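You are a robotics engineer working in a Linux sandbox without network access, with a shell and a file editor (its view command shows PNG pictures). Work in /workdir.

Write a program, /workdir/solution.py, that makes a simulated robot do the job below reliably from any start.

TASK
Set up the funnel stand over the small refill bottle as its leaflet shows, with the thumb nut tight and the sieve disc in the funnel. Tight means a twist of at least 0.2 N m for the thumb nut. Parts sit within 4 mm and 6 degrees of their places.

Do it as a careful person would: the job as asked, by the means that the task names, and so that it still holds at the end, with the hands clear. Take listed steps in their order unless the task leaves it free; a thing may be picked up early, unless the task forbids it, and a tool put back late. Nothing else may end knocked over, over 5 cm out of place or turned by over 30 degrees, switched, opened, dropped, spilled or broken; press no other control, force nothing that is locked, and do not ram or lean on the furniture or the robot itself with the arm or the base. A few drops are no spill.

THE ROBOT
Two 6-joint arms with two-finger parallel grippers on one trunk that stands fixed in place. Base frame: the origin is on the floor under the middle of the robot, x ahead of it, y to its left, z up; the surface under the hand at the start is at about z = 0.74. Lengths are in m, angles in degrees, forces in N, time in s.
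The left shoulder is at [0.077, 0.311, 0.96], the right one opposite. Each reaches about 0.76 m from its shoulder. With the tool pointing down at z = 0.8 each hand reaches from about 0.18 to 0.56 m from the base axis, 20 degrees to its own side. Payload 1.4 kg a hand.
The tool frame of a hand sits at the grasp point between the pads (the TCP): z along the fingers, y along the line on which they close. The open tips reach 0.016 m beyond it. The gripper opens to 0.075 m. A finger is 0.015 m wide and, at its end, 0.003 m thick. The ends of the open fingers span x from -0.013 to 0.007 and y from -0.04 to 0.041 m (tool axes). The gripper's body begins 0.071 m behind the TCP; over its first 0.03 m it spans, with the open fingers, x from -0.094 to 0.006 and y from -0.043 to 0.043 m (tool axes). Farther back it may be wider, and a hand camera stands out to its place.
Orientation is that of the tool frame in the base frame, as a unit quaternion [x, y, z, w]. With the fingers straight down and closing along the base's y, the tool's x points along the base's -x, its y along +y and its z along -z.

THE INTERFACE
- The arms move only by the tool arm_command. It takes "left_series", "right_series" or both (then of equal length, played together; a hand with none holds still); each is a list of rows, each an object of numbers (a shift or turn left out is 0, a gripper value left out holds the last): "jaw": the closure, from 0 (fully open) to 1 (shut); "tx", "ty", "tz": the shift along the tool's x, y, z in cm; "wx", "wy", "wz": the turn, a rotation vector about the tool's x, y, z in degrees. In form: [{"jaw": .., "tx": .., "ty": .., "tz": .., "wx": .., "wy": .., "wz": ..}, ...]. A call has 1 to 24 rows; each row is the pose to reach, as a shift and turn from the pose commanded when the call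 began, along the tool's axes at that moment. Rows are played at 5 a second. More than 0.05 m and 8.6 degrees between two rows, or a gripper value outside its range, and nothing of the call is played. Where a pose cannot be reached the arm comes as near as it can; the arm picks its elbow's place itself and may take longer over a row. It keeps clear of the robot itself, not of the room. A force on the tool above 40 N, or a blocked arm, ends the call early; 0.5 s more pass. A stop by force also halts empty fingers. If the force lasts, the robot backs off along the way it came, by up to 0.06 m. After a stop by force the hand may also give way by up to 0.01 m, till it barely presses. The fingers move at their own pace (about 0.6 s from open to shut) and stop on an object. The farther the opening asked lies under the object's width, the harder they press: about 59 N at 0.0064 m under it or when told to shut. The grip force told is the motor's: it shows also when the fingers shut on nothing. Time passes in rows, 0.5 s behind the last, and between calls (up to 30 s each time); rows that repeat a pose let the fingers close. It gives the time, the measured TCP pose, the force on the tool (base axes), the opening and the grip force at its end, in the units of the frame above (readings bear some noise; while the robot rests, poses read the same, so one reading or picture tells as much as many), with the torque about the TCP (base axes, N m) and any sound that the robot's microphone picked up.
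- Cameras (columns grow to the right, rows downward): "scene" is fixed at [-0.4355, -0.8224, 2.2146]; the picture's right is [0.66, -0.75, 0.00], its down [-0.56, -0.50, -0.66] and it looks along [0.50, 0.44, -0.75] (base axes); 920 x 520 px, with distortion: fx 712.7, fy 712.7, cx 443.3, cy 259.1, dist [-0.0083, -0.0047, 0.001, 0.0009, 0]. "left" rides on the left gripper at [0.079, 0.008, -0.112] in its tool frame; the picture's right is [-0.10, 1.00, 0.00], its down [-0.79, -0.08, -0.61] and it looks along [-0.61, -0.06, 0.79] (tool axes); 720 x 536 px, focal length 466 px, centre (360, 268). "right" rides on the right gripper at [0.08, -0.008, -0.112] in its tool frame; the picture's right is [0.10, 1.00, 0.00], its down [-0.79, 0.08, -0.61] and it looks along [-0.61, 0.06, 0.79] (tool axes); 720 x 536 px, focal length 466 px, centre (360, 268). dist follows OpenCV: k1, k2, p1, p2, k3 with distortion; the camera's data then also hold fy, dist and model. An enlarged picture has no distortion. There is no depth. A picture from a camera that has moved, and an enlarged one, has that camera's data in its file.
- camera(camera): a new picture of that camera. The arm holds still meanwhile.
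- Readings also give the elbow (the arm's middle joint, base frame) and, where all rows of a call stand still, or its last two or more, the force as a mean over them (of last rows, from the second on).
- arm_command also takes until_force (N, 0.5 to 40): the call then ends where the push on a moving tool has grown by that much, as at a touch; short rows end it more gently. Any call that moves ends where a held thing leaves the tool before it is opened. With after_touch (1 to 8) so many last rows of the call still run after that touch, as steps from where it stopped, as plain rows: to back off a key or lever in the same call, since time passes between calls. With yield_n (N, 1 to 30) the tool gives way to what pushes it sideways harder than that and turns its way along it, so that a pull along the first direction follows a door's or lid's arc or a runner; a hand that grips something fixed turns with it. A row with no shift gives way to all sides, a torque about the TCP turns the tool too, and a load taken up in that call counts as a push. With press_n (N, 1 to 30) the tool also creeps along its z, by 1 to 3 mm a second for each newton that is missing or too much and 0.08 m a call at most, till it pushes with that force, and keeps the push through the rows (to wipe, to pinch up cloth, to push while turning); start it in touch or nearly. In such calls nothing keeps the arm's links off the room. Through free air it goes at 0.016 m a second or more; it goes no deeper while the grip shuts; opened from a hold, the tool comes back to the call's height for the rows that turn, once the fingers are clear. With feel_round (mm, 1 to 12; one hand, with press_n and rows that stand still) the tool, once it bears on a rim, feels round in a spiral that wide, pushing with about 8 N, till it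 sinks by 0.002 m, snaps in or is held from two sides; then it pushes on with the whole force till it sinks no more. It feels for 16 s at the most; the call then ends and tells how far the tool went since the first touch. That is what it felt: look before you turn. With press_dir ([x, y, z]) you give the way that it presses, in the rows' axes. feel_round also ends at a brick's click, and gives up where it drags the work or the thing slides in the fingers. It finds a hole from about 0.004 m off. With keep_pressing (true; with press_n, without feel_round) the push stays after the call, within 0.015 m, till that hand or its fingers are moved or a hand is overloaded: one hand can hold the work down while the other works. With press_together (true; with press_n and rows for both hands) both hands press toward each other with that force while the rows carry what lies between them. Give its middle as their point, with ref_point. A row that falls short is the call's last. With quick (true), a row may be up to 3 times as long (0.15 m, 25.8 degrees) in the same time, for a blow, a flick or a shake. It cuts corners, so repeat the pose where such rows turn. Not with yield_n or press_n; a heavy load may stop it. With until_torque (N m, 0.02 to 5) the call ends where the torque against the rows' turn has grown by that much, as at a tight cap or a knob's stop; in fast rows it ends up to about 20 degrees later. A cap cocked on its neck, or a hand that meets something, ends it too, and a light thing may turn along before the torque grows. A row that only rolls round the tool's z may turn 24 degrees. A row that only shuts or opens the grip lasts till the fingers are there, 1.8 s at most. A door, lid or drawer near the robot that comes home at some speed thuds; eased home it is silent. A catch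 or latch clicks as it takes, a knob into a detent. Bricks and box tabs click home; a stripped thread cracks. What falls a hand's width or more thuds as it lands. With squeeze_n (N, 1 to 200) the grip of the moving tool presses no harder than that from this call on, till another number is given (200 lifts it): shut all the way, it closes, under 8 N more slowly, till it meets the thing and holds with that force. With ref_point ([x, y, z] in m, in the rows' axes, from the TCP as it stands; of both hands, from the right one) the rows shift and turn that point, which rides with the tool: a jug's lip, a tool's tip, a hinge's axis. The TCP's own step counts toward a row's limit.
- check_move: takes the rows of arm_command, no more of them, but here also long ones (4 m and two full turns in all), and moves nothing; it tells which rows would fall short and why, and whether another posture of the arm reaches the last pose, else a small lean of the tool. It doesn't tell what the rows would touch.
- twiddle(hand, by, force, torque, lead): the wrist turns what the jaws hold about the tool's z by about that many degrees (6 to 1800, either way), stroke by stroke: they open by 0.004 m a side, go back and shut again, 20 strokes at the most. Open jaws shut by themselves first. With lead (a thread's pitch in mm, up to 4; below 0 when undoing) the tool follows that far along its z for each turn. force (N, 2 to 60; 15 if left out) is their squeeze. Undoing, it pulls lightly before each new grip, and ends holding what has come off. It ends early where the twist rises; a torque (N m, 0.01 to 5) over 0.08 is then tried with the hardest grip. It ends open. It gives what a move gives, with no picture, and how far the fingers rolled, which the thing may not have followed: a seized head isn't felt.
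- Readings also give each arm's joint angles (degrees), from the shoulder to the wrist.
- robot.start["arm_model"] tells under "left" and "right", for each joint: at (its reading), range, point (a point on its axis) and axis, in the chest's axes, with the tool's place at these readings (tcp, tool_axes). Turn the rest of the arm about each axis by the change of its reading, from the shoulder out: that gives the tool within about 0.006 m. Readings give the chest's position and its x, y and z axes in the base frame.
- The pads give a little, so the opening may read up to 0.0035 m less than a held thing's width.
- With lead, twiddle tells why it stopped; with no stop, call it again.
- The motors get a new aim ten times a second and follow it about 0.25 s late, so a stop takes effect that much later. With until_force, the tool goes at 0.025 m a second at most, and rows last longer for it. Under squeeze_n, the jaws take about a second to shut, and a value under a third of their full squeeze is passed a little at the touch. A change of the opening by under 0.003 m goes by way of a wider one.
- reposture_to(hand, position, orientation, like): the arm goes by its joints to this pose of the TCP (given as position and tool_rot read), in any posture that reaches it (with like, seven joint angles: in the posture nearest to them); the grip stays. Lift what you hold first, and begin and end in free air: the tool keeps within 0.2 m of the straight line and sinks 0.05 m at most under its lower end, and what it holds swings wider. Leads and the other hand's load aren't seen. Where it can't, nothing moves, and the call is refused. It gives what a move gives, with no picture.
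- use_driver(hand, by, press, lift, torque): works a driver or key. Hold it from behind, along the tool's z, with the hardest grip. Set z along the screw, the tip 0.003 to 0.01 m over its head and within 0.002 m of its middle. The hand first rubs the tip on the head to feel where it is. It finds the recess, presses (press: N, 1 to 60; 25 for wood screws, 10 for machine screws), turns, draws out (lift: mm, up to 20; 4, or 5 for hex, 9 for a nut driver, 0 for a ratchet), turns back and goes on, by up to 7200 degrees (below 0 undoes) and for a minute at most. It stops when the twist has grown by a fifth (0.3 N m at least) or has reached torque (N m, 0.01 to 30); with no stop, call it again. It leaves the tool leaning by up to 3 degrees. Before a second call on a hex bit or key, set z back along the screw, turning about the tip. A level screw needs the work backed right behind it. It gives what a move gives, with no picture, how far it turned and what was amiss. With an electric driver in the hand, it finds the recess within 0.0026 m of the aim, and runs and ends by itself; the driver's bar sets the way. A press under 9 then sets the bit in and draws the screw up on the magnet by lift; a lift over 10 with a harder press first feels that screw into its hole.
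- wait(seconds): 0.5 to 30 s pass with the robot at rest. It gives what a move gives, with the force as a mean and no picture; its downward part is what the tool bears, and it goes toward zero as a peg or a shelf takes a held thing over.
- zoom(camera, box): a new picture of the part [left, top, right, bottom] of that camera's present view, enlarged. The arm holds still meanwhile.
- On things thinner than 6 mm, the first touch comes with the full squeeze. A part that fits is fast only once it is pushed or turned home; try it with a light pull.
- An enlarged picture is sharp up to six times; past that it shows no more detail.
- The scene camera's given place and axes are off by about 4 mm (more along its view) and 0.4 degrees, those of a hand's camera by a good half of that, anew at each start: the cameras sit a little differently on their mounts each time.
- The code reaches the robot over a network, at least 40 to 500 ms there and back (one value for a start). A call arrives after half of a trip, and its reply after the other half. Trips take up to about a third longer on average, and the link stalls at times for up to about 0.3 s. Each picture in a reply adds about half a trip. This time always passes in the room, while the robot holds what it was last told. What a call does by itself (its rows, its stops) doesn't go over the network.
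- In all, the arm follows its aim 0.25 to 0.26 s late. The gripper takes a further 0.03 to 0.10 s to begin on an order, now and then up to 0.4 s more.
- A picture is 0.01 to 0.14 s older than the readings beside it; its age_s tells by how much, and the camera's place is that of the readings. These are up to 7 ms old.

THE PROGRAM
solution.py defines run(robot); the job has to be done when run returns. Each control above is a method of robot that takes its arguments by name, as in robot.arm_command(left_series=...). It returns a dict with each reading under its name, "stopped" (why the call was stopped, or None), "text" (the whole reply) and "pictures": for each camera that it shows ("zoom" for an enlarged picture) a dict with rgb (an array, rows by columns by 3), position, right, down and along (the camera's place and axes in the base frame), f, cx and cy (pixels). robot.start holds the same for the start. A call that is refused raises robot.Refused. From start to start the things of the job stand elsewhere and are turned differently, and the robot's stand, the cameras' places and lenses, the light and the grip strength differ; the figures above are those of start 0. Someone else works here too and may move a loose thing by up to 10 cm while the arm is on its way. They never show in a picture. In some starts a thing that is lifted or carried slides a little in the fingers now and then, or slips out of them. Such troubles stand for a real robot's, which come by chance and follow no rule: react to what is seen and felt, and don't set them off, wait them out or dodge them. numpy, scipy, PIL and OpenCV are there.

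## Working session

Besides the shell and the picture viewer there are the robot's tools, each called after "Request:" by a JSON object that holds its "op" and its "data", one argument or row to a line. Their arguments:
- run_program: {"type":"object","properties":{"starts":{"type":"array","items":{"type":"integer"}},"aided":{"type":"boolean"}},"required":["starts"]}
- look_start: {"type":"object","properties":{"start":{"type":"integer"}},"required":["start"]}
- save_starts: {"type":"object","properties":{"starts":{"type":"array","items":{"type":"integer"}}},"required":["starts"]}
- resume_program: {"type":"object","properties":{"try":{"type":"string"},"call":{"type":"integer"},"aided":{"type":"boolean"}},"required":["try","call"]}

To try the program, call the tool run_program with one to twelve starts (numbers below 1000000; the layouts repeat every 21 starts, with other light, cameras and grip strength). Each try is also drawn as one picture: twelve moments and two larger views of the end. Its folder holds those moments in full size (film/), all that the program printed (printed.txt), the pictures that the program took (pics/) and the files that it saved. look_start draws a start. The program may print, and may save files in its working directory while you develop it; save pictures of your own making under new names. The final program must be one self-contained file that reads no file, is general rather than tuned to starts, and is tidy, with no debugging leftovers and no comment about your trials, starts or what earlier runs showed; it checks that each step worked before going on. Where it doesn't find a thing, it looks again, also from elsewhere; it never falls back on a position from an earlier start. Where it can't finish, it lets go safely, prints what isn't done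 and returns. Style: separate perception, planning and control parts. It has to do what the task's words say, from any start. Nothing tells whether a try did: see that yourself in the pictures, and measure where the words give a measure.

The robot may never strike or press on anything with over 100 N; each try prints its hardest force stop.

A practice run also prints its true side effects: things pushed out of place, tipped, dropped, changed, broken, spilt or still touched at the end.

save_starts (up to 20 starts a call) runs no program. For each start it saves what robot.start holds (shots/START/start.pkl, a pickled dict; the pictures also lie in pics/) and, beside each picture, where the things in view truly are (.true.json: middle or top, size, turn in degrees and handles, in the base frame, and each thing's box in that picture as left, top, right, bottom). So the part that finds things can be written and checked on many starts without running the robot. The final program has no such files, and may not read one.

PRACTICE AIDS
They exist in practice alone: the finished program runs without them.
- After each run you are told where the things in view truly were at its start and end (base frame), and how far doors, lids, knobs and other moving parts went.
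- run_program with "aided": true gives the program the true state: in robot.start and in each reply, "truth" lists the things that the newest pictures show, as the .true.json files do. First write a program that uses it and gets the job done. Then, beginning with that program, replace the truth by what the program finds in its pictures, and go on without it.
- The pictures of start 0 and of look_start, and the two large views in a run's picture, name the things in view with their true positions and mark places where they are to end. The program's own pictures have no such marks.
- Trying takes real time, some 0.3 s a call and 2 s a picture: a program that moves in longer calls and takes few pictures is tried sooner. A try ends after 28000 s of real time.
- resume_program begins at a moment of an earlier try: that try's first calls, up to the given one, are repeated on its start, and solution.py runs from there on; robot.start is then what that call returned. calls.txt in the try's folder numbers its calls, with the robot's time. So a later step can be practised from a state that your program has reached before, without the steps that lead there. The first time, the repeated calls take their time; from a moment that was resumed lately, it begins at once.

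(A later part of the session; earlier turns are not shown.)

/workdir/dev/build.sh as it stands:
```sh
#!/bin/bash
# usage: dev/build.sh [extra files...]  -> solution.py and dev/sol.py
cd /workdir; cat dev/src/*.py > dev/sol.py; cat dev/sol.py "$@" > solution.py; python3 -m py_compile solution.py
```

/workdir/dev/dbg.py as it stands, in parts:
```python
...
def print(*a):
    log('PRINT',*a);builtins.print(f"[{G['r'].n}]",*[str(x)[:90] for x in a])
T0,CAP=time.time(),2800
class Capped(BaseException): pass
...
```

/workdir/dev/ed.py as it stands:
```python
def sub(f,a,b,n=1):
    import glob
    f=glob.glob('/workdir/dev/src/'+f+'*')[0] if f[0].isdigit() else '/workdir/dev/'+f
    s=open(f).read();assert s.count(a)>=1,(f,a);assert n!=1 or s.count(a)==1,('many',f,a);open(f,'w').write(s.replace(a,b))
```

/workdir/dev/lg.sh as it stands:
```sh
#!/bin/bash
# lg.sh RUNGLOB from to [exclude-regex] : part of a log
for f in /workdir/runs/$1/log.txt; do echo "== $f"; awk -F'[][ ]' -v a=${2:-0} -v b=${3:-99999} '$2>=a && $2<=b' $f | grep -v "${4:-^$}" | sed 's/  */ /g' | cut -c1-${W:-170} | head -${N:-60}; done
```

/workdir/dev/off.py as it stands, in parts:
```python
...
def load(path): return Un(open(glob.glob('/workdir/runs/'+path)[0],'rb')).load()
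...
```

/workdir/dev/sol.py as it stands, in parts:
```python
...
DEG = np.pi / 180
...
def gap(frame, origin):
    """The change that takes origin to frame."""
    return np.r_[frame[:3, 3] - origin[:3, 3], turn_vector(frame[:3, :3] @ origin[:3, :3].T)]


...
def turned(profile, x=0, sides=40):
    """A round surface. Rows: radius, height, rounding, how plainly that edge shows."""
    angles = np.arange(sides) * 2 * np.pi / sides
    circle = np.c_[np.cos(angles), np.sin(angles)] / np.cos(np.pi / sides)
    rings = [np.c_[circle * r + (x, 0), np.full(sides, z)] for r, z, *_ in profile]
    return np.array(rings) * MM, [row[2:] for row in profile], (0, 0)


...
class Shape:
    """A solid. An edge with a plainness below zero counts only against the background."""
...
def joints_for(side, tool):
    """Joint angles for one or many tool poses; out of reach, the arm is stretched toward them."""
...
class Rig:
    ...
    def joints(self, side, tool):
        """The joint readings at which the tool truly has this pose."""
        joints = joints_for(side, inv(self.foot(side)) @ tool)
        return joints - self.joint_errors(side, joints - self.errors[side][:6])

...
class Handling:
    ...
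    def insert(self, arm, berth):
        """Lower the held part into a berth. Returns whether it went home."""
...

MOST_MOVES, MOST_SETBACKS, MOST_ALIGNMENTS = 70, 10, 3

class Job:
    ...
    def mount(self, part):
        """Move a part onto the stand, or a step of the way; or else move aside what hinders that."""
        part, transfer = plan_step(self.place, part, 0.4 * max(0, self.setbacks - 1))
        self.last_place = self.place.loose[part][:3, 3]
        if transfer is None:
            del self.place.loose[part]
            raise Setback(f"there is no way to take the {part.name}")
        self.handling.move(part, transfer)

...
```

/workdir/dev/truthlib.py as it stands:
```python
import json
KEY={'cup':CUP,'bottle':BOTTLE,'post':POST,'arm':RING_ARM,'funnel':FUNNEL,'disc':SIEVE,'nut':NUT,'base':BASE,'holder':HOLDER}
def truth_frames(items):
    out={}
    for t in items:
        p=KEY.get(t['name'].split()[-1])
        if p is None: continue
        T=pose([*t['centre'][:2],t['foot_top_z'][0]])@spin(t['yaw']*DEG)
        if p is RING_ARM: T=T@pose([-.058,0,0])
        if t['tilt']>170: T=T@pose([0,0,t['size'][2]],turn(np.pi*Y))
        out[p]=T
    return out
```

```bash
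cd /workdir; python3 - <<'E'
import sys;sys.path.insert(0,'dev')
from ed import sub
sub('20','''    Shape(turned([(0, 0, 0, 0), (25, 0, 4, -0.4), (25, 29.6, 0, 1.5), (25, 36, 0, 1.5), (25, 62.9, 0, 1.5),
                  (25, 69.3, 0, 1.5), (25, 85, 0, 0), (12.5, 105.5, 0, 0), (12.5, 125, 0.3, 0.6), (11.3, 125, 0, 0),
                  (11.3, 100, 0, 0), (0, 100, 0, 0)])),''','''    Shape(turned([(0, 0, 0, 0), (25, 0, 3, -0.4), (25, 28.8, 0, 1.5), (25, 35.3, 0, 1.5), (25, 63.4, 0, 1.5),
                  (25, 69.9, 0, 1.5), (25, 85.2, 0, 0), (12.4, 106, 0, 0), (12.4, 125, 0.3, 0.6), (11.2, 125, 0, 0),
                  (11.2, 100, 0, 0), (0, 100, 0, 0)])),''')
sub('20','(25, z + 6.4, 0, 0)]) for z in (29.6, 62.9)','(25, z + 6.5, 0, 0)]) for z in (28.8, 63.4)')
E
N=14 W=200 dev/lg.sh 035_start7 250 270 "base\|MOVE cpu\|carry"; grep -E "^25[4-8] " runs/035_start7/raw.txt | cut -c1-260; N=50 W=190 dev/lg.sh 035_start6 268 342 "base\|MOVE cpu\|carry\|audit"
```

```text
== /workdir/runs/035_start7/log.txt
[252 565s] grip w 25.7 miss [-0.4 0.3 -0.4] shift [-0.3 0.6 -0.8 0. -0. 0. ]
[254 566s] load |94 [-0.3 0. 0.6 0. -0.1 -0. ] w 25.7 d52
[256 574s] FAULT drop thumb nut [451. -71. 957.] 1
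[257 576s] MOVED bottle [0.47, -0.085, 0.823] -> [0.451, -0.243, 0.765] tilt 90 yaw -151.0 48.0
[257 576s] TEXT ['heard: thud']
[258 578s] MOVED bottle [0.451, -0.243, 0.765] -> [0.411, -0.287, 0.765] tilt 90 yaw 48.0 -132.0
[258 578s] PRINT Setback: the thumb nut is no longer in the fingers.
[264 596s] find thumb nut 2 [ 607. -254. 754.] 180 T:[0.602, -0.255, 0.747] y-85.0 t180
[268 613s] examine thumb nut 0.83/1.00 0.83/1.00 0.73/1.00 ('at', [601.0, -255.0, 754.0], 'tilt', 180, 'd', [-5.9, -0.7, -0.3, 0.0, -0.0, 0.0]) T:[0.602, -0.255, 0.747] y-85.0 t180 d53
[268 613s] audit 3 [] [] ['0.00/0.00', '0.00/0.00', '0.00/0.00', '0.00/0.00', '0.00/0.00', '0.24/0.18', '0.00/0.00', '0.00/0.00', '0.00/0.00', '0.00/0.00', '0.00/0.00', '0.69/0.03']
[268 613s] TAKE thumb nut right 1 lean 53 cost 7.8 -> (array([ 0.3, -0.2, 0.8]), 90)
[270 648s] examine thumb nut 0.77/1.00 0.77/1.00 0.61/1.00 ('at', [601.0, -253.0, 755.0], 'tilt', 180, 'd', [0.0, 2.0, 1.1, 0.0, -0.0, 0.0]) T:[0.602, -0.255, 0.747] y-85.0 t180 d54
255 right 24 {'tx': -3.36, 'ty': 14.32, 'tz': -19.15, 'wx': -17.46, 'wy': 5.28, 'wz': -34.71} {} [0.4376, -0.1134, 0.9766] [29.1, 25.6, 0.0, 73.6, 65.8, 108.4, 48.7] [-4.9, -2.7, -2.6] [-0.03, -0.04, -0.09] ["right joints allow a turn about the tool's z of: [7
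256 right 5 {'tx': 0.23, 'ty': 4.22, 'tz': -0.74, 'wx': -10.45, 'wy': -4.9, 'wz': -20.58} {} [0.4482, -0.072, 0.9765] [33.1, 25.9, 0.0, 74.5, 55.6, 104.4, 28.9] [-0.6, -0.4, -3.5] [0.04, -0.05, -0.07] ["right joints allow a turn about the tool's z of: [90.0, -
257 right 4 {'jaw': 0} {} [0.4493, -0.072, 0.9825] [33.1, 25.2, 0.0, 74.5, 55.2, 104.5, 28.6] [-0.8, -0.2, -0.2] [0.0, 0.0, 0.0] ["right joints allow a turn about the tool's z of: [90.0, -150.0]", 'heard: thud']
258 right 3 {'tx': 0.0, 'ty': 0.0, 'tz': 0.0, 'wx': -0.0, 'wy': -0.0, 'wz': 0.0} {'squeeze_n': 200} [0.4493, -0.072, 0.9825] [33.1, 25.2, 0.0, 74.5, 55.2, 104.5, 28.7] [0.6, -0.5, 0.4] [0.02, 0.02, 0.03] ["right joints allow a turn about the tool's z of: [90.0
== /workdir/runs/035_start6/log.txt
[269 602s] load |89 [ 1.1 -0. -0.6 0.1 -0.8 -0.1] w 25.9 d56
[270 606s] FAULT drop thumb nut [553. 123. 950.] 3
[271 608s] TEXT ['heard: thud']
[272 610s] PRINT Setback: the thumb nut is no longer in the fingers.
[278 627s] find thumb nut 2 False False T:[0.563, 0.123, 0.747] y19.0 t0
[280 636s] find thumb nut 3 False False T:[0.563, 0.123, 0.747] y19.0 t0
[282 646s] find thumb nut 4 [550. 120. 741.] 0 T:[0.563, 0.123, 0.747] y19.0 t0
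[284 655s] examine thumb nut 0.90/1.00 0.89/1.00 0.53/1.00 ('at', [552.0, 117.0, 740.0], 'tilt', 0, 'd', [1.6, -3.2, -0.7, 0.0, -0.0, 0.0]) T:[0.563, 0.123, 0.747] y19.0 t0 d57
[284 655s] TAKE thumb nut left 0 lean 45 cost 0.5 -> post
[286 661s] examine thumb nut 0.83/1.00 0.84/1.00 0.49/1.00 ('at', [552.0, 120.0, 741.0], 'tilt', 0, 'd', [0.0, 3.6, 1.2, 0.0, -0.1, 0.0]) T:[0.563, 0.123, 0.747] y19.0 t0 d58
[288 663s] examine thumb nut 0.85/1.00 0.85/1.00 0.46/1.00 ('at', [552.0, 122.0, 741.0], 'tilt', 0, 'd', [-0.4, 2.1, 0.2, 0.0, 0.0, 0.0]) T:[0.563, 0.123, 0.747] y19.0 t0 d59
[292 669s] grip w 25.4 miss [-0.4 -0. -0.3] shift [-0.2 -0.3 -0.2 0. -0. 0. ]
[294 670s] load |91 [ 0.6 -0.1 -0.4 -0. -0.6 0. ] w 25.4 d60
[295 673s] FAULT drop thumb nut [590. 125. 850.] 5
[296 675s] TEXT ['heard: thud']
[297 678s] PRINT Setback: the thumb nut is no longer in the fingers.
[302 691s] find thumb nut 2 [569. 73. 753.] 90 T:[0.583, 0.083, 0.754] y-21.0 t90
[304 699s] examine thumb nut 0.68/1.00 0.88/1.00 0.58/1.00 ('at', [570.0, 72.0, 753.0], 'tilt', 90, 'd', [1.2, -0.9, 0.0, -0.2, 0.1, 1.6]) T:[0.583, 0.083, 0.754] y-21.0 t90 d61
[304 699s] TAKE thumb nut left 0 lean 7 cost 4.1 -> (array([0.4, 0.2, 0.8]), 90)
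[307 729s] examine thumb nut 0.86/1.00 0.86/1.00 0.67/1.00 ('at', [566.0, 74.0, 753.0], 'tilt', 90, 'd', [-3.8, 1.9, -0.0, 0.0, -0.0, -0.7]) T:[0.583, 0.083, 0.754] y-21.0 t90 d62
[309 731s] examine thumb nut 0.84/1.00 0.84/1.00 0.72/1.00 ('at', [567.0, 76.0, 753.0], 'tilt', 90, 'd', [0.5, 2.0, 0.1, 0.0, -0.0, 0.2]) T:[0.583, 0.083, 0.754] y-21.0 t90 d63
[316 740s] grip w 25.9 miss [-0.2 0.3 0.7] shift [-0.9 0.2 0.3 0.1 0.2 -0.1]
[318 741s] load |84 |83 [1.5 1.6 0.3 0. 0.8 0. ] w 25.9 d64
[319 744s] TEXT ['stopped in row 9 (left hand): the held thing left the tool; the commanded pose is now the measured one']
[319 744s] PRINT Setback: the thumb nut is no longer in the fingers.
[320 750s] MOVED nut [0.67, 0.053, 0.754] -> [0.685, 0.048, 0.754] tilt 90 yaw 161.0 161.0
[325 761s] find thumb nut 2 [670. 37. 753.] 82 T:[0.685, 0.048, 0.754] y161.0 t90
[327 767s] examine thumb nut 0.84/1.00 0.93/1.00 0.70/1.00 ('at', [672.0, 39.0, 754.0], 'tilt', 90, 'd', [2.1, 1.3, 0.2, -7.8, 2.2, -0.1]) T:[0.685, 0.048, 0.754] y161.0 t90 d65
[327 767s] PRINT Setback: there is no way to take the thumb nut.
[332 792s] find thumb nut 2 [647. 42. 769.] 84 T:[0.685, 0.048, 0.754] y161.0 t90
[334 800s] examine thumb nut 0.90/1.00 0.86/1.00 0.67/1.00 ('at', [671.0, 39.0, 754.0], 'tilt', 90, 'd', [24.3, -3.2, -15.2, -5.0, 1.4, 1.7]) T:[0.685, 0.048, 0.754] y161.0 t90 d66
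[334 800s] PRINT Setback: there is no way to take the thumb nut.
[338 824s] find thumb nut 2 [672. 34. 753.] 90 T:[0.685, 0.048, 0.754] y161.0 t90
[340 831s] examine thumb nut 0.85/1.00 0.90/1.00 0.75/1.00 ('at', [672.0, 38.0, 753.0], 'tilt', 90, 'd', [0.3, 4.0, 0.0, 0.1, -0.0, -1.3]) T:[0.685, 0.048, 0.754] y161.0 t90 d67
[340 831s] PRINT Setback: there is no way to take the thumb nut.
```

```bash
cd /workdir; N=60 W=190 dev/lg.sh 035_start8 222 320 "base\|MOVE cpu\|carry\|audit"; N=12 W=190 dev/lg.sh 035_start18 236 250 "base\|MOVE cpu\|carry\|audit"
```

```text
== /workdir/runs/035_start8/log.txt
[223 514s] grip w 25.5 miss [-0.5 0.1 0.2] shift [-0.9 -1.3 -0.2 -0.2 0.1 0.1]
[225 515s] load |94 [ 0.9 -0.2 -1.9 -0.1 -0.6 0. ] w 25.5 d48
[226 520s] FAULT drop thumb nut [404. 38. 991.] 8
[227 522s] TEXT ['heard: thud']
[228 524s] PRINT Setback: the thumb nut is no longer in the fingers.
[233 538s] find thumb nut 2 [191. 40. 754.] 180 T:[0.202, 0.042, 0.747] y-76.0 t180
[233 538s] PRINT Setback: there is no way to take the thumb nut.
[237 580s] find thumb nut 2 [203. 45. 753.] 92 T:[0.202, 0.042, 0.747] y-76.0 t180
[237 580s] TAKE thumb nut right 0 lean -5 cost 3.5 -> (array([ 0.3, -0.2, 0.8]), 90)
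[242 612s] examine thumb nut 0.00/0.00 0.00/0.00 0.00/0.00 NONE T:[0.202, 0.042, 0.747] y-76.0 t180 d49
[242 612s] PRINT Setback: the thumb nut is not where it was.
[247 630s] find thumb nut 2 [203. 45. 753.] 92 T:[0.202, 0.042, 0.747] y-76.0 t180
[247 630s] TAKE thumb nut right 0 lean -6 cost 3.9 -> (array([ 0.3, -0.2, 0.8]), 90)
[252 661s] examine thumb nut 0.00/0.00 0.00/0.00 0.00/0.00 NONE T:[0.202, 0.042, 0.747] y-76.0 t180 d50
[252 661s] PRINT Setback: the thumb nut is not where it was.
[257 679s] find thumb nut 2 [203. 45. 754.] 93 T:[0.202, 0.042, 0.747] y-76.0 t180
[257 679s] TAKE thumb nut right 0 lean -12 cost 3.7 -> (array([ 0.3, -0.2, 0.8]), 90)
[261 708s] examine thumb nut 0.71/0.89 0.77/0.88 0.67/0.85 ('at', [192.0, 39.0, 754.0], 'tilt', 180, 'd', [-11.4, -5.4, 0.1, 31.7, -80.9, -0.1]) T:[0.202, 0.042, 0.747] y-76.0 t180 d51
[261 708s] PRINT Setback: the thumb nut is not where it was.
[261 708s] TAKE thumb nut right 1 lean 53 cost 10.0 -> (array([ 0.3, -0.2, 0.8]), 90)
[263 743s] examine thumb nut 0.70/1.00 0.71/1.00 0.60/1.00 ('at', [186.0, 42.0, 756.0], 'tilt', 180, 'd', [-6.1, 2.4, 1.7, 0.0, 0.0, 0.0]) T:[0.202, 0.042, 0.747] y-76.0 t180 d52
[263 743s] PRINT Setback: there is no room to grip the thumb nut.
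[263 743s] TAKE thumb nut right 1 lean 53 cost 10.6 -> (array([ 0.3, -0.2, 0.8]), 90)
[265 775s] examine thumb nut 0.70/1.00 0.71/1.00 0.61/1.00 ('at', [189.0, 40.0, 758.0], 'tilt', 180, 'd', [3.0, -1.6, 1.9, -0.0, -0.0, -0.0]) T:[0.202, 0.042, 0.747] y-76.0 t180 d53
[265 775s] PRINT Setback: there is no room to grip the thumb nut.
[265 775s] TAKE thumb nut right 1 lean 53 cost 8.7 -> (array([ 0.3, -0.2, 0.8]), 90)
[267 806s] examine thumb nut 0.67/1.00 0.71/1.00 0.59/1.00 ('at', [190.0, 39.0, 757.0], 'tilt', 180, 'd', [1.6, -1.2, -0.5, -0.0, 0.0, 0.0]) T:[0.202, 0.042, 0.747] y-76.0 t180 d54
[267 806s] PRINT Setback: there is no room to grip the thumb nut.
[267 806s] TAKE thumb nut left 1 lean -37 cost 7.5 -> (array([0.3, 0.1, 0.8]), 90)
[272 855s] examine thumb nut 0.78/1.00 0.77/1.00 0.60/1.00 ('at', [190.0, 39.0, 755.0], 'tilt', 180, 'd', [0.3, 0.2, -2.6, -0.0, 0.0, 0.0]) T:[0.202, 0.042, 0.747] y-76.0 t180 d55
[272 855s] PRINT Setback: there is no room to grip the thumb nut.
[272 855s] TAKE thumb nut right 1 lean 53 cost 12.0 -> (array([ 0.3, -0.2, 0.8]), 90)
[278 906s] examine thumb nut 0.69/1.00 0.70/1.00 0.63/1.00 ('at', [187.0, 41.0, 756.0], 'tilt', 180, 'd', [-3.9, 1.6, 1.6, -0.0, 0.0, 0.0]) T:[0.202, 0.042, 0.747] y-76.0 t180 d56
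[280 908s] examine thumb nut 0.69/1.00 0.73/1.00 0.62/1.00 ('at', [185.0, 41.0, 757.0], 'tilt', 180, 'd', [-1.4, 0.7, 0.4, -0.0, 0.0, 0.0]) T:[0.202, 0.042, 0.747] y-76.0 t180 d57
[286 916s] grip w 25.0 miss [-0.4 0. 0.1] shift [ 0.7 -0.5 0.8 0.1 -0.2 0.1]
[288 918s] load |87 [-8.8 -0. -4.7 0. 0.7 -0. ] w 25.0 d58
[292 927s] load |71 15 [ 9.7 0.3 2.8 0.1 0.7 -0.2] w 25.0 d59
[297 934s] descended [-0.9 -0.9 -0.9 -0. -0.2 0. ] lead [-0.3 -0.8 2. -0.1 -0. 0. ]
[298 937s] insert True
[302 941s] examine thumb nut 0.74/1.00 0.75/1.00 0.55/1.00 ('at', [285.0, -232.0, 753.0], 'tilt', 90, 'd', [-5.0, 1.3, 0.2, 0.0, -0.0, -1.0]) T:[0.296, -0.235, 0.754] y179.0 t90 d60
[302 941s] TAKE thumb nut right 0 lean -23 cost 2.5 -> post
[305 954s] examine thumb nut 0.88/1.00 0.88/1.00 0.69/1.00 ('at', [284.0, -233.0, 753.0], 'tilt', 90, 'd', [-0.7, -1.4, -0.2, -0.0, 0.0, -0.3]) T:[0.296, -0.235, 0.754] y179.0 t90 d61
[307 956s] examine thumb nut 0.89/1.00 0.91/1.00 0.78/1.00 ('at', [284.0, -233.0, 753.0], 'tilt', 90, 'd', [-0.6, 0.5, -0.2, -0.0, 0.0, 0.0]) T:[0.296, -0.235, 0.754] y179.0 t90 d62
[312 963s] grip w 25.4 miss [ 0.6 0.9 -0.4] shift [-1.7 0.5 -0.8 0.1 0.2 0.1]
[314 964s] load |72 |66 [-0.6 -0.6 0.3 0. -0.1 -0.1] w 25.4 d63
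[315 970s] FAULT drop thumb nut [ 403. -48. 1014.] 8
[316 972s] TEXT ['heard: thud, thud, thud']
[317 974s] PRINT Setback: the thumb nut is no longer in the fingers.
[319 980s] PRINT Not in place: thumb nut, funnel, sieve disc.
[319 980s] cwd /workdir/runs/035_start8
== /workdir/runs/035_start18/log.txt
[237 512s] grip w 26.0 miss [ 0.8 -0.4 0.2] shift [1.1 0.1 0.8 0. 0.3 0.1]
[239 514s] load |86 [-0.2 1.2 1.3 0.3 -0.6 -0.2] w 26.0 d52
[240 517s] FAULT drop thumb nut [540. 112. 945.] 5
[241 518s] MOVED funnel [0.309, 0.204, 0.779] -> [0.275, 0.218, 0.765] tilt 58 yaw 0.0 13.0
[241 518s] TEXT ['heard: thud']
[242 520s] MOVED funnel [0.275, 0.218, 0.765] -> [0.292, 0.21, 0.759] tilt 68 yaw 13.0 24.0
[242 520s] TEXT ['heard: thud']
[242 520s] PRINT Setback: the thumb nut is no longer in the fingers.
[247 534s] find thumb nut 2 False False T:[0.07, 0.073, 0.153] y-2.0 t90
```

```bash
cd /workdir; N=24 W=190 dev/lg.sh 035_start3 143 170 "base\|MOVE cpu\|audit"; grep -E "^16[0-3] " runs/035_start3/raw.txt | cut -c1-230; N=24 W=190 dev/lg.sh 035_start3 556 600 "base\|MOVE cpu\|audit"; grep -E "^5(69|7[01]) " runs/035_start3/raw.txt | cut -c1-230
```

```text
== /workdir/runs/035_start3/log.txt
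[143 370s] examine post 0.86/1.00 0.90/1.00 0.68/1.00 ('at', [580.0, -63.0, 748.0], 'tilt', 90, 'd', [0.7, 2.4, 1.8, -0.0, 0.3, -0.2]) T:[0.666, -0.034, 0.748] y-72.0 t90 d26
[143 370s] PRINT Setback: there is no way to take the post.
[148 390s] find post 2 [579. -64. 748.] 90 T:[0.666, -0.034, 0.748] y-72.0 t90
[150 397s] examine post 0.88/1.00 0.91/1.00 0.69/1.00 ('at', [580.0, -64.0, 748.0], 'tilt', 90, 'd', [1.0, -0.2, 0.2, -0.5, 0.0, -0.2]) T:[0.666, -0.034, 0.748] y-72.0 t90 d27
[150 397s] TAKE post right 4 lean 30 cost 13.1 -> (array([ 0.3, -0.4, 0.8]), 90)
[152 407s] examine post 0.89/1.00 0.90/1.00 0.70/1.00 ('at', [583.0, -60.0, 749.0], 'tilt', 90, 'd', [2.4, 4.0, 1.0, 0.4, 0.1, 0.1]) T:[0.666, -0.034, 0.748] y-72.0 t90 d28
[154 409s] examine post 0.90/1.00 0.90/1.00 0.65/1.00 ('at', [584.0, -61.0, 749.0], 'tilt', 90, 'd', [1.0, -1.2, 0.4, 0.1, 0.0, -0.2]) T:[0.666, -0.034, 0.748] y-72.0 t90 d29
[162 419s] grip w 15.7 miss [-3. 1.5 -2. ] shift [-0.1 1. -0.2 0.3 -0.2 0.2]
[163 420s] PRINT Setback: the right arm did not get through (it fell short).
[167 428s] load |79 75 [ 0.4 1.5 -2.5 0.1 -0.5 -0. ] w 15.7 d30
160 right 1 {'tx': -0.32, 'ty': -0.15, 'tz': -0.23, 'wx': 0.01, 'wy': -0.53, 'wz': 0.15} {} [0.6216, -0.0496, 0.7576] [24.1, 81.8, 0.0, 24.0, 44.3, 92.2, 7.4] [-10.9, -5.1, 3.2] [0.04, -0.12, -0.03] ["right joints allow a turn abo
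161 right 1 {'tx': 0.66, 'ty': 0.17, 'tz': 0.43, 'wx': 0.13, 'wy': 0.97, 'wz': -0.14} {} [0.621, -0.0471, 0.7584] [24.4, 81.7, 0.0, 24.2, 44.2, 92.4, 7.5] [8.0, 3.3, 1.7] [0.05, 0.12, 0.03] ["right joints allow a turn about the to
162 right 3 {'tx': 0.0, 'ty': -0.0, 'tz': 0.0, 'wx': 0.0, 'wy': 0.0, 'wz': 0.0} {'squeeze_n': 200} [0.6209, -0.0461, 0.7582] [24.4, 81.2, 0.0, 25.4, 43.3, 92.1, 7.4] [3.7, 0.5, 3.0] [-0.07, 0.21, 0.02] ["right joints allow a turn 
163 right 2 {'tx': -1.62, 'ty': 0.15, 'tz': -2.71, 'wx': -0.43, 'wy': -0.47, 'wz': -0.03} {} [0.6107, -0.0517, 0.7642] [24.3, 80.4, 0.0, 24.8, 47.5, 92.2, 7.4] [-8.3, -3.8, -0.1] [0.06, -0.1, 0.0] ["right joints allow a turn about
== /workdir/runs/035_start3/log.txt
[559 1206s] TEXT ['stopped in row 11 (right hand): the torque grew by the amount asked; the commanded pose is now the measured one']
[559 1206s] run_down True 65 axis [ 569.7 -145.1 937.4] hand [ 0.8 4.2 -0.2] grip [ 0.2 -0.5 -0. ] M -0.02 w 25.1 N 0.94 -48.0 A -93.0 0 P -90.0
[564 1211s] tighten True 22 axis [ 569.7 -145.1 937.4] hand [ 0.7 3.4 -0.9] grip [ 0.2 -0.5 -0. ] M 0.56 w 25.1 N 0.94 -70.0 A -94.0 0 P -92.0
[571 1222s] PRINT Setback: the right arm did not get through (it fell short).
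[571 1222s] TAKE thumb nut right 0 lean 37 cost 0.3 -> post
[573 1226s] examine thumb nut 0.85/1.00 0.88/1.00 0.47/1.00 ('at', [573.0, -141.0, 935.0], 'tilt', 0, 'd', [1.6, 1.0, 2.7, 0.1, -0.2, -0.0]) T:[0.57, -0.141, 0.94] y-68.0 t0 d78
[575 1228s] examine thumb nut 0.85/1.00 0.85/1.00 0.48/1.00 ('at', [572.0, -141.0, 935.0], 'tilt', 0, 'd', [-0.8, -0.1, 0.1, 0.1, -0.1, 0.0]) T:[0.57, -0.141, 0.94] y-68.0 t0 d79
[579 1232s] screw 50 -45
[580 1234s] TEXT ['stopped in row 3 (right hand): the torque grew by the amount asked; the commanded pose is now the measured one']
[580 1234s] run_down True 4 axis [ 570.7 -140.8 936.1] hand [1.9 0.1 0.3] grip [ 3. -0.3 0.5] M -0.35 w 25.4 N 0.94 -65.0 A -90.0 0 P -88.0
[583 1237s] tighten True 11 axis [ 570.7 -140.8 936.1] hand [ 1.1 0.7 -0.3] grip [ 3. -0.3 0.5] M 0.61 w 25.5 N 0.94 -73.0 A -94.0 0 P -92.0
[591 1247s] tighten True 6 axis [ 569.9 -142.3 936.3] hand [ 1.3 2.5 -0.1] grip [ 1.9 -0.6 -1.7] M 0.78 w 24.9 N 0.94 -74.0 A -94.0 0 P -92.0
[591 1247s] screwed True
[599 1259s] right 0.87/0.18 0.80/0.91 [-0.9 -0.9 1.2 0.7 -0.8 -0. ] d80
[599 1259s] left 0.78/0.29 0.78/0.94 [-0.9 1.6 1.1 -0.4 -0.1 0. ] d81
[599 1259s] scene 0.71/0.47 0.72/0.89 [ 0.2 0.3 0.4 0.1 0.1 -0. ] d82
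[599 1259s] gauge thumb nut [-0.1 -0. 0.4 0. -0.3 0. ] sd 1.6 T:[0.57, -0.14, 0.94] y-73.0 t0
[599 1259s] PRINT STOP
[599 1259s] PRINT CAPPED
[599 1259s] cwd /workdir/runs/035_start3
569 right 1 {'tx': -0.0, 'ty': 0.0, 'tz': -0.0, 'wx': -0.0, 'wy': 0.0, 'wz': 0.0} {} [0.5413, -0.1581, 0.9496] [10.4, 43.5, 0.0, 53.4, 63.4, 62.1, -39.7] [-7.5, -1.4, 1.9] [-0.17, 0.0, -0.09] ["right joints allow a turn about the 
570 right 3 {'tx': 0.0, 'ty': -0.0, 'tz': 0.0, 'wx': -0.0, 'wy': 0.0, 'wz': -0.0} {'squeeze_n': 200} [0.5407, -0.1523, 0.9513] [10.7, 43.7, 0.0, 52.9, 63.6, 60.9, -39.8] [-6.5, -1.9, 2.9] [-0.12, 0.17, -0.14] ["right joints allow 
571 right 4 {'tx': -0.58, 'ty': 0.4, 'tz': -6.15, 'wx': -0.77, 'wy': -1.15, 'wz': -0.55} {} [0.5491, -0.1773, 0.9953] [7.4, 41.2, 0.0, 48.1, 67.6, 59.2, -44.6] [12.9, 1.3, 3.6] [-0.08, 0.09, -0.1] ["right joints allow a turn about
```

```bash
cd /workdir; cat > tmp/j5.py <<'E'
import sys;sys.path.insert(0,'/workdir/dev')
from off import *
J=pickle.load(open('/workdir/runs/035_start3/joints.pkl','rb'))
for n,side,ld,r,c,end in J:
    if 564<=n<=572 or 158<=n<=165: print(n,ld,len(c)-2,'move',gap(c[-1],c[0])*U,'miss',gap(end,c[-1])*U,'q',joints_for(side,c[-1])/DEG)
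# distribution of misses
allm=[]
for f in glob.glob('/workdir/runs/03[245]_*/joints.pkl'):
    for n,side,ld,r,c,end in pickle.load(open(f,'rb')):
        if not r: allm.append((norm(gap(end,c[-1])[:3])*1e3,joints_for(side,c[-1])[2]/DEG,f.split('/')[-2],n))
a=np.array([m[:2] for m in allm]);print(len(a))
for lo,hi in((20,40),(40,48),(48,55),(55,65),(65,80),(80,180)):
    m=a[(a[:,1]>=lo)&(a[:,1]<hi),0];print(lo,hi,len(m),np.percentile(m,[50,90,99,100]))
print([(round(m[0]),round(m[1]),*m[2:]) for m in sorted(allm)[-14:]])
E
python3 tmp/j5.py
```

```text
158 False 1 move [-1.3 -3.  -4.7  0.4  0.3 -0.2] miss [ 2.   1.2  4.6  0.2 -0.6  0.1] q [24.1 81.7 25.1 43.7 -2.   7.5]
159 False 1 move [ -5.9  -1.  -11.7  -1.    1.3  -0.1] miss [ 4.8  1.9 10.6  0.7 -1.1  0.1] q [24.4 82.7 24.3 44.6 -2.5  7.5]
160 False 1 move [-2.6 -3.  -7.1 -0.5  0.6 -0.3] miss [ 3.4  1.1  7.1  0.5 -0.7  0.1] q [24.2 81.8 25.5 43.7 -2.5  7.5]
161 False 1 move [ -7.5  -0.4 -14.1  -1.    1.6  -0.1] miss [ 6.9  2.9 14.9  0.9 -1.6  0.2] q [24.5 82.8 24.8 44.4 -2.6  7.6]
162 False 3 move [ -6.9  -2.9 -14.9  -0.9   1.6  -0.2] miss [ 6.8  3.9 14.7  1.2 -1.8  0.3] q [24.5 82.8 24.8 44.4 -2.6  7.6]
163 True 2 move [-5.6 -2.7 16.9 -0.7  1.5 -0.1] miss [ -4.6  -2.9 -10.9  -0.5   1.    0.1] q [24.4 81.3 20.9 49.3 -2.2  7.5]
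164 True 24 move [-244.8  184.5  118.5    3.3   -0.2   96.1] miss [ 3.5 -2.4  0.6 -0.9 -0.7 -0.5] q [ 50.   59.3  38.5  69.5  27.7 -59.2]
165 True 8 move [-16.8  21.8 -98.7   2.4   1.1   6.8] miss [ 3.6  0.2  5.7 -0.4 -1.3 -0.3] q [ 51.9  65.7  48.8  54.   29.8 -63.7]
564 True 2 move [ -3.8  -3.7 -15.   -1.1   2.   -7.4] miss [ 3.8  4.9 15.1  0.8 -2.   2.6] q [ 22.4  46.3  51.3  60.4 -26.6  48.1]
565 True 1 move [-1.2 -2.1 -8.9 -0.3  1.  -0. ] miss [ 1.3  1.6  9.6  0.4 -1.   0.5] q [ 22.3  44.9  52.7  58.1 -25.5  45.5]
566 False 3 move [-1.3 -1.6 -9.6 -0.4  1.  -0.5] miss [ 1.2  1.6  9.2  0.4 -1.   0.5] q [ 22.3  44.9  52.7  58.1 -25.5  45.5]
567 False 12 move [  0.1 -14.4  -8.2   1.7  -0.5  87. ] miss [-24.   -5.9   3.6  -0.8   5.   -1.7] q [ 10.5  45.5  51.8  58.9  28.3 -41.5]
568 False 1 move [25.4  8.4 -3.   0.9 -5.5  1.9] miss [-25.1  -8.    3.   -0.8   5.5  -1.9] q [ 10.7  45.5  51.8  58.4  28.3 -41.5]
569 False 1 move [-0. -0.  0. -0.  0.  0.] miss [ 0.   0.1  0.1  0.  -0.  -0. ] q [ 10.4  43.6  53.4  63.5  27.9 -39.7]
570 False 3 move [-0.  -0.1 -0.1 -0.   0.   0. ] miss [-0.6  5.9  1.8  1.1 -0.   0.7] q [ 10.4  43.6  53.4  63.5  27.9 -39.7]
571 False 4 move [-12.5 -31.5  53.    0.2  -0.4   0. ] miss [20.9  6.5 -9.   0.8 -5.3  1.4] q [  7.1  42.1  43.3  76.3  30.3 -43.7]
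572 False 16 move [-19.6  26.4   4.7  -1.5  -0.8 -45.4] miss [-1.6 -0.6  0.4  0.2  0.4  0.6] q [17.5 24.6 75.2 42.8 -0.5  3.5]
15779
20 40 1214 [ 2.7 11.7 33.6 47.7]
40 48 1318 [ 2.8  8.5 16.3 23.6]
48 55 1934 [ 3.8  9.7 16.3 26.5]
55 65 2554 [ 3.4  7.5 13.2 31.3]
65 80 2416 [ 3.   7.5 15.9 40. ]
80 180 6337 [ 2.4  5.1 12.4 24.9]
[(34, 25, '032_start6', 404), (34, 35, '032_start6', 476), (35, 33, '032_start6', 463), (35, 29, '032_start6', 347), (36, 33, '032_start6', 448), (36, 21, '032_start6', 377), (36, 75, '034_start15', 132), (37, 32, '032_start6', 431), (38, 30, '032_start6', 394), (40, 74, '034_start15', 128), (42, 26, '032_start6', 385), (45, 24, '032_start6', 403), (46, 20, '032_start6', 321), (48, 24, '032_start6', 341)]
```

```bash
cd /workdir; cat > tmp/j6.py <<'E'
import sys;sys.path.insert(0,'/workdir/dev')
from off import *
J=pickle.load(open(f'/workdir/runs/{sys.argv[1]}/joints.pkl','rb'))
for n,side,ld,r,c,end in J:
    if int(sys.argv[2])<=n<=int(sys.argv[3]): print(n,'L' if ld else ' ',len(c)-2,'cmd',(c[-1][:3,3]*1e3).round(1),'at',(end[:3,3]*1e3).round(1),'miss',gap(end,c[-1])*U,'S' if r else '')
E
python3 tmp/j6.py 035_start3 527 568; N=24 W=190 dev/lg.sh 035_start3 480 566 "base\|MOVE cpu\|audit\|TEXT"
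```

```text
527   3 cmd [ 564.2 -150.2  948.1] at [ 566.  -149.5  959.2] miss [ 1.8  0.7 11.1  0.2 -1.3 -0.3] 
529 L 13 cmd [ 559.9 -141.   941.4] at [ 563.6 -136.8  956.7] miss [ 3.7  4.2 15.3  1.4 -2.1  0.4] 
530 L 1 cmd [ 562.4 -138.9  947.8] at [ 564.  -137.1  957.2] miss [ 1.6  1.8  9.4  0.4 -0.9  0.1] 
531   3 cmd [ 562.4 -138.9  947.8] at [ 564.  -136.5  957.3] miss [ 1.6  2.4  9.5  0.4 -0.9  0.1] 
532   12 cmd [ 564.7 -151.4  947.2] at [ 565.4 -148.9  958.4] miss [ 0.7  2.5 11.2  0.1 -1.3  0. ] 
533   3 cmd [ 564.7 -151.4  947.2] at [ 565.9 -149.3  958.6] miss [ 1.2  2.1 11.4  0.2 -1.3 -0.2] 
535 L 13 cmd [ 560.2 -142.1  940.8] at [ 564.5 -137.9  956.4] miss [ 4.3  4.2 15.6  1.6 -2.3  0.2] 
536 L 1 cmd [ 563.3 -140.   947.5] at [ 565.1 -136.8  956.6] miss [ 1.8  3.2  9.1  0.4 -1.   0.2] 
537   3 cmd [ 563.3 -140.   947.5] at [ 564.7 -138.3  955.5] miss [ 1.4  1.7  8.   0.2 -0.8 -0. ] 
538   12 cmd [ 564.1 -152.1  946.6] at [ 565.  -149.6  956.5] miss [ 0.9  2.5  9.9  0.4 -1.1 -0.3] 
539   3 cmd [ 564.1 -152.1  946.6] at [ 565.5 -149.2  956.9] miss [ 1.4  2.9 10.3  0.4 -1.3 -0.1] 
541 L 13 cmd [ 560.  -142.1  939.1] at [ 564.8 -137.3  954.7] miss [ 4.8  4.8 15.6  1.6 -2.2  0.2] 
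542 L 1 cmd [ 563.6 -139.4  945.8] at [ 565.1 -138.2  955.4] miss [ 1.5  1.2  9.6  0.4 -1.   0.1] 
543   3 cmd [ 563.6 -139.4  945.8] at [ 565.  -137.7  955.6] miss [ 1.4  1.7  9.8  0.3 -1.1  0. ] 
544   12 cmd [ 563.8 -152.1  946.7] at [ 564.2 -149.7  956.8] miss [ 0.4  2.4 10.1  0.4 -1.3 -0.1] 
545   3 cmd [ 563.8 -152.1  946.7] at [ 565.4 -150.5  957. ] miss [ 1.6  1.6 10.3  0.5 -1.5 -0.3] 
547 L 13 cmd [ 559.4 -141.6  939.2] at [ 563.8 -137.4  955. ] miss [ 4.4  4.2 15.8  1.3 -2.2  0.3] 
548 L 1 cmd [ 562.6 -139.5  946.1] at [ 563.7 -136.8  955.3] miss [ 1.1  2.7  9.2  0.3 -1.1  0.2] 
549   3 cmd [ 562.6 -139.5  946.1] at [ 563.4 -137.2  954. ] miss [ 0.8  2.3  7.9  0.4 -1.   0.2] 
550   12 cmd [ 564.4 -152.3  946.7] at [ 565.6 -150.8  957.7] miss [ 1.2  1.5 11.   0.5 -1.3  0. ] 
551   3 cmd [ 564.4 -152.3  946.7] at [ 566.6 -149.6  957. ] miss [ 2.2  2.7 10.3  0.5 -1.2  0.2] 
553 L 13 cmd [ 560.8 -142.3  939.2] at [ 564.9 -138.   954.5] miss [ 4.1  4.3 15.3  1.4 -1.8  0.4] 
554 L 1 cmd [ 563.7 -140.1  945.6] at [ 564.7 -137.2  954.7] miss [ 1.   2.9  9.1  0.3 -1.1  0.3] 
555   3 cmd [ 563.7 -140.1  945.6] at [ 564.8 -137.7  954.9] miss [ 1.1  2.4  9.3  0.3 -1.1  0. ] 
556   12 cmd [ 564.9 -152.2  946.3] at [ 566.4 -150.5  956.6] miss [ 1.5  1.7 10.3  0.5 -1.1 -0.2] 
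557   3 cmd [ 564.9 -152.2  946.3] at [ 566.6 -150.   956.5] miss [ 1.7  2.2 10.2  0.5 -1.2 -0.1] 
559 L 13 cmd [ 561.1 -142.7  938.7] at [ 563.9 -139.1  955. ] miss [ 2.8  3.6 16.3  1.3 -2.2 24.8] S
560 L 2 cmd [ 559.7 -145.2  938.7] at [ 563.7 -140.8  954.3] miss [ 4.   4.4 15.6  1.  -2.2  1.7] 
561 L 2 cmd [ 559.9 -144.4  938.6] at [ 563.9 -140.3  953.8] miss [ 4.   4.1 15.2  0.9 -2.1  2. ] 
562 L 2 cmd [ 560.3 -143.8  938.7] at [ 564.5 -139.5  953.5] miss [ 4.2  4.3 14.8  0.8 -2.1  1.8] 
563 L 2 cmd [ 560.6 -143.2  938.7] at [ 564.9 -139.   953.7] miss [ 4.3  4.2 15.   1.  -1.9  2.5] 
564 L 2 cmd [ 561.1 -142.7  938.7] at [ 564.9 -137.8  953.8] miss [ 3.8  4.9 15.1  0.8 -2.   2.6] 
565 L 1 cmd [ 563.7 -139.9  944.9] at [ 565.  -138.3  954.5] miss [ 1.3  1.6  9.6  0.4 -1.   0.5] 
566   3 cmd [ 563.7 -139.9  944.9] at [ 564.9 -138.3  954.1] miss [ 1.2  1.6  9.2  0.4 -1.   0.5] 
567   12 cmd [ 565.  -152.7  945.9] at [ 541.  -158.6  949.5] miss [-24.   -5.9   3.6  -0.8   5.   -1.7] 
568   1 cmd [ 566.4 -150.2  946.5] at [ 541.3 -158.2  949.5] miss [-25.1  -8.    3.   -0.8   5.5  -1.9] 
== /workdir/runs/035_start3/log.txt
[485 1058s] run_down False 90 axis [ 569.1 -143.1 940.9] hand [ 0.4 2.8 -0.1] grip [-1. -0.4 0.6] M 0.08 w 25.0 N 0.943 -73.0 A -90.0 4 P -90.0
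[491 1070s] run_down False 90 axis [ 569.1 -144. 940. ] hand [ 1.2 3.4 -0.7] grip [ 0.8 -0.5 2.1] M 0.12 w 25.2 N 0.942 -162.0 A -91.0 4 P -91.0
[497 1083s] run_down False 89 axis [ 569.5 -144.2 939.8] hand [ 0.9 2. -0.7] grip [-0.5 -0.5 -0.7] M -0.01 w 25.2 N 0.942 109.0 A -91.0 4 P -91.0
[503 1095s] run_down False 89 axis [ 569.2 -144. 939.9] hand [ 1. 4.6 -0.8] grip [ 0.2 -0.8 0.7] M 0.18 w 25.7 N 0.942 19.0 A -91.0 4 P -91.0
[509 1107s] run_down False 90 axis [ 568.9 -144. 939.3] hand [ 1.3 3.4 -0.7] grip [-0.1 -0.4 0.9] M 0.10 w 25.3 N 0.942 -70.0 A -91.0 4 P -91.0
[516 1120s] run_down False 90 axis [ 569.3 -144. 939.6] hand [ 0.7 3.2 -0.8] grip [ 0.1 -0.3 -0.1] M 0.14 w 25.3 N 0.941 -159.0 A -91.0 4 P -91.0
[522 1132s] run_down False 90 axis [ 569.5 -144.4 939. ] hand [ 0.5 3. -0.9] grip [-0. -0.3 -0.4] M 0.10 w 25.4 N 0.941 111.0 A -91.0 4 P -91.0
[529 1145s] run_down False 89 axis [ 569.4 -143.7 938.8] hand [ 0.4 2.8 -0.7] grip [-0.7 -0.6 1.3] M 0.10 w 25.1 N 0.941 16.0 A -91.0 4 P -90.0
[535 1158s] run_down False 90 axis [ 568.8 -144.4 938.2] hand [ 1. 2.8 -0.4] grip [ 0.3 -0.6 1.3] M 0.15 w 25.2 N 0.941 -73.0 A -92.0 3 P -91.0
[541 1170s] run_down False 90 axis [ 568.4 -144.4 938.2] hand [ 1.6 3.2 -0.4] grip [ 0.4 -0.5 -0.4] M 0.12 w 25.3 N 0.94 -162.0 A -92.0 2 P -91.0
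[547 1182s] run_down False 89 axis [ 569. -144.6 938.2] hand [ 1. 2.7 -0.1] grip [-0.9 -0.5 -0.3] M 0.09 w 25.1 N 0.94 107.0 A -93.0 2 P -91.0
[553 1194s] run_down False 90 axis [ 569.5 -144.6 937.9] hand [ 0.6 2.8 -0.7] grip [ 0.2 -0.6 -0. ] M 0.11 w 25.2 N 0.94 17.0 A -92.0 1 P -90.0
[559 1206s] run_down True 65 axis [ 569.7 -145.1 937.4] hand [ 0.8 4.2 -0.2] grip [ 0.2 -0.5 -0. ] M -0.02 w 25.1 N 0.94 -48.0 A -93.0 0 P -90.0
[564 1211s] tighten True 22 axis [ 569.7 -145.1 937.4] hand [ 0.7 3.4 -0.9] grip [ 0.2 -0.5 -0. ] M 0.56 w 25.1 N 0.94 -70.0 A -94.0 0 P -92.0
```

```bash
cd /workdir; python3 - <<'E'
import sys;sys.path.insert(0,'dev')
from ed import sub
sub('80','70, 10, 3','70, 14, 3')
sub('80','0.4 * max(0, self.setbacks - 1))','0.4 * np.clip(self.setbacks - 1, 0, 8))')
sub('dbg.py','T0,CAP=time.time(),2800','T0,CAP=time.time(),3600')
E
dev/build.sh dev/dbg.py
```

```text
(no output)
```

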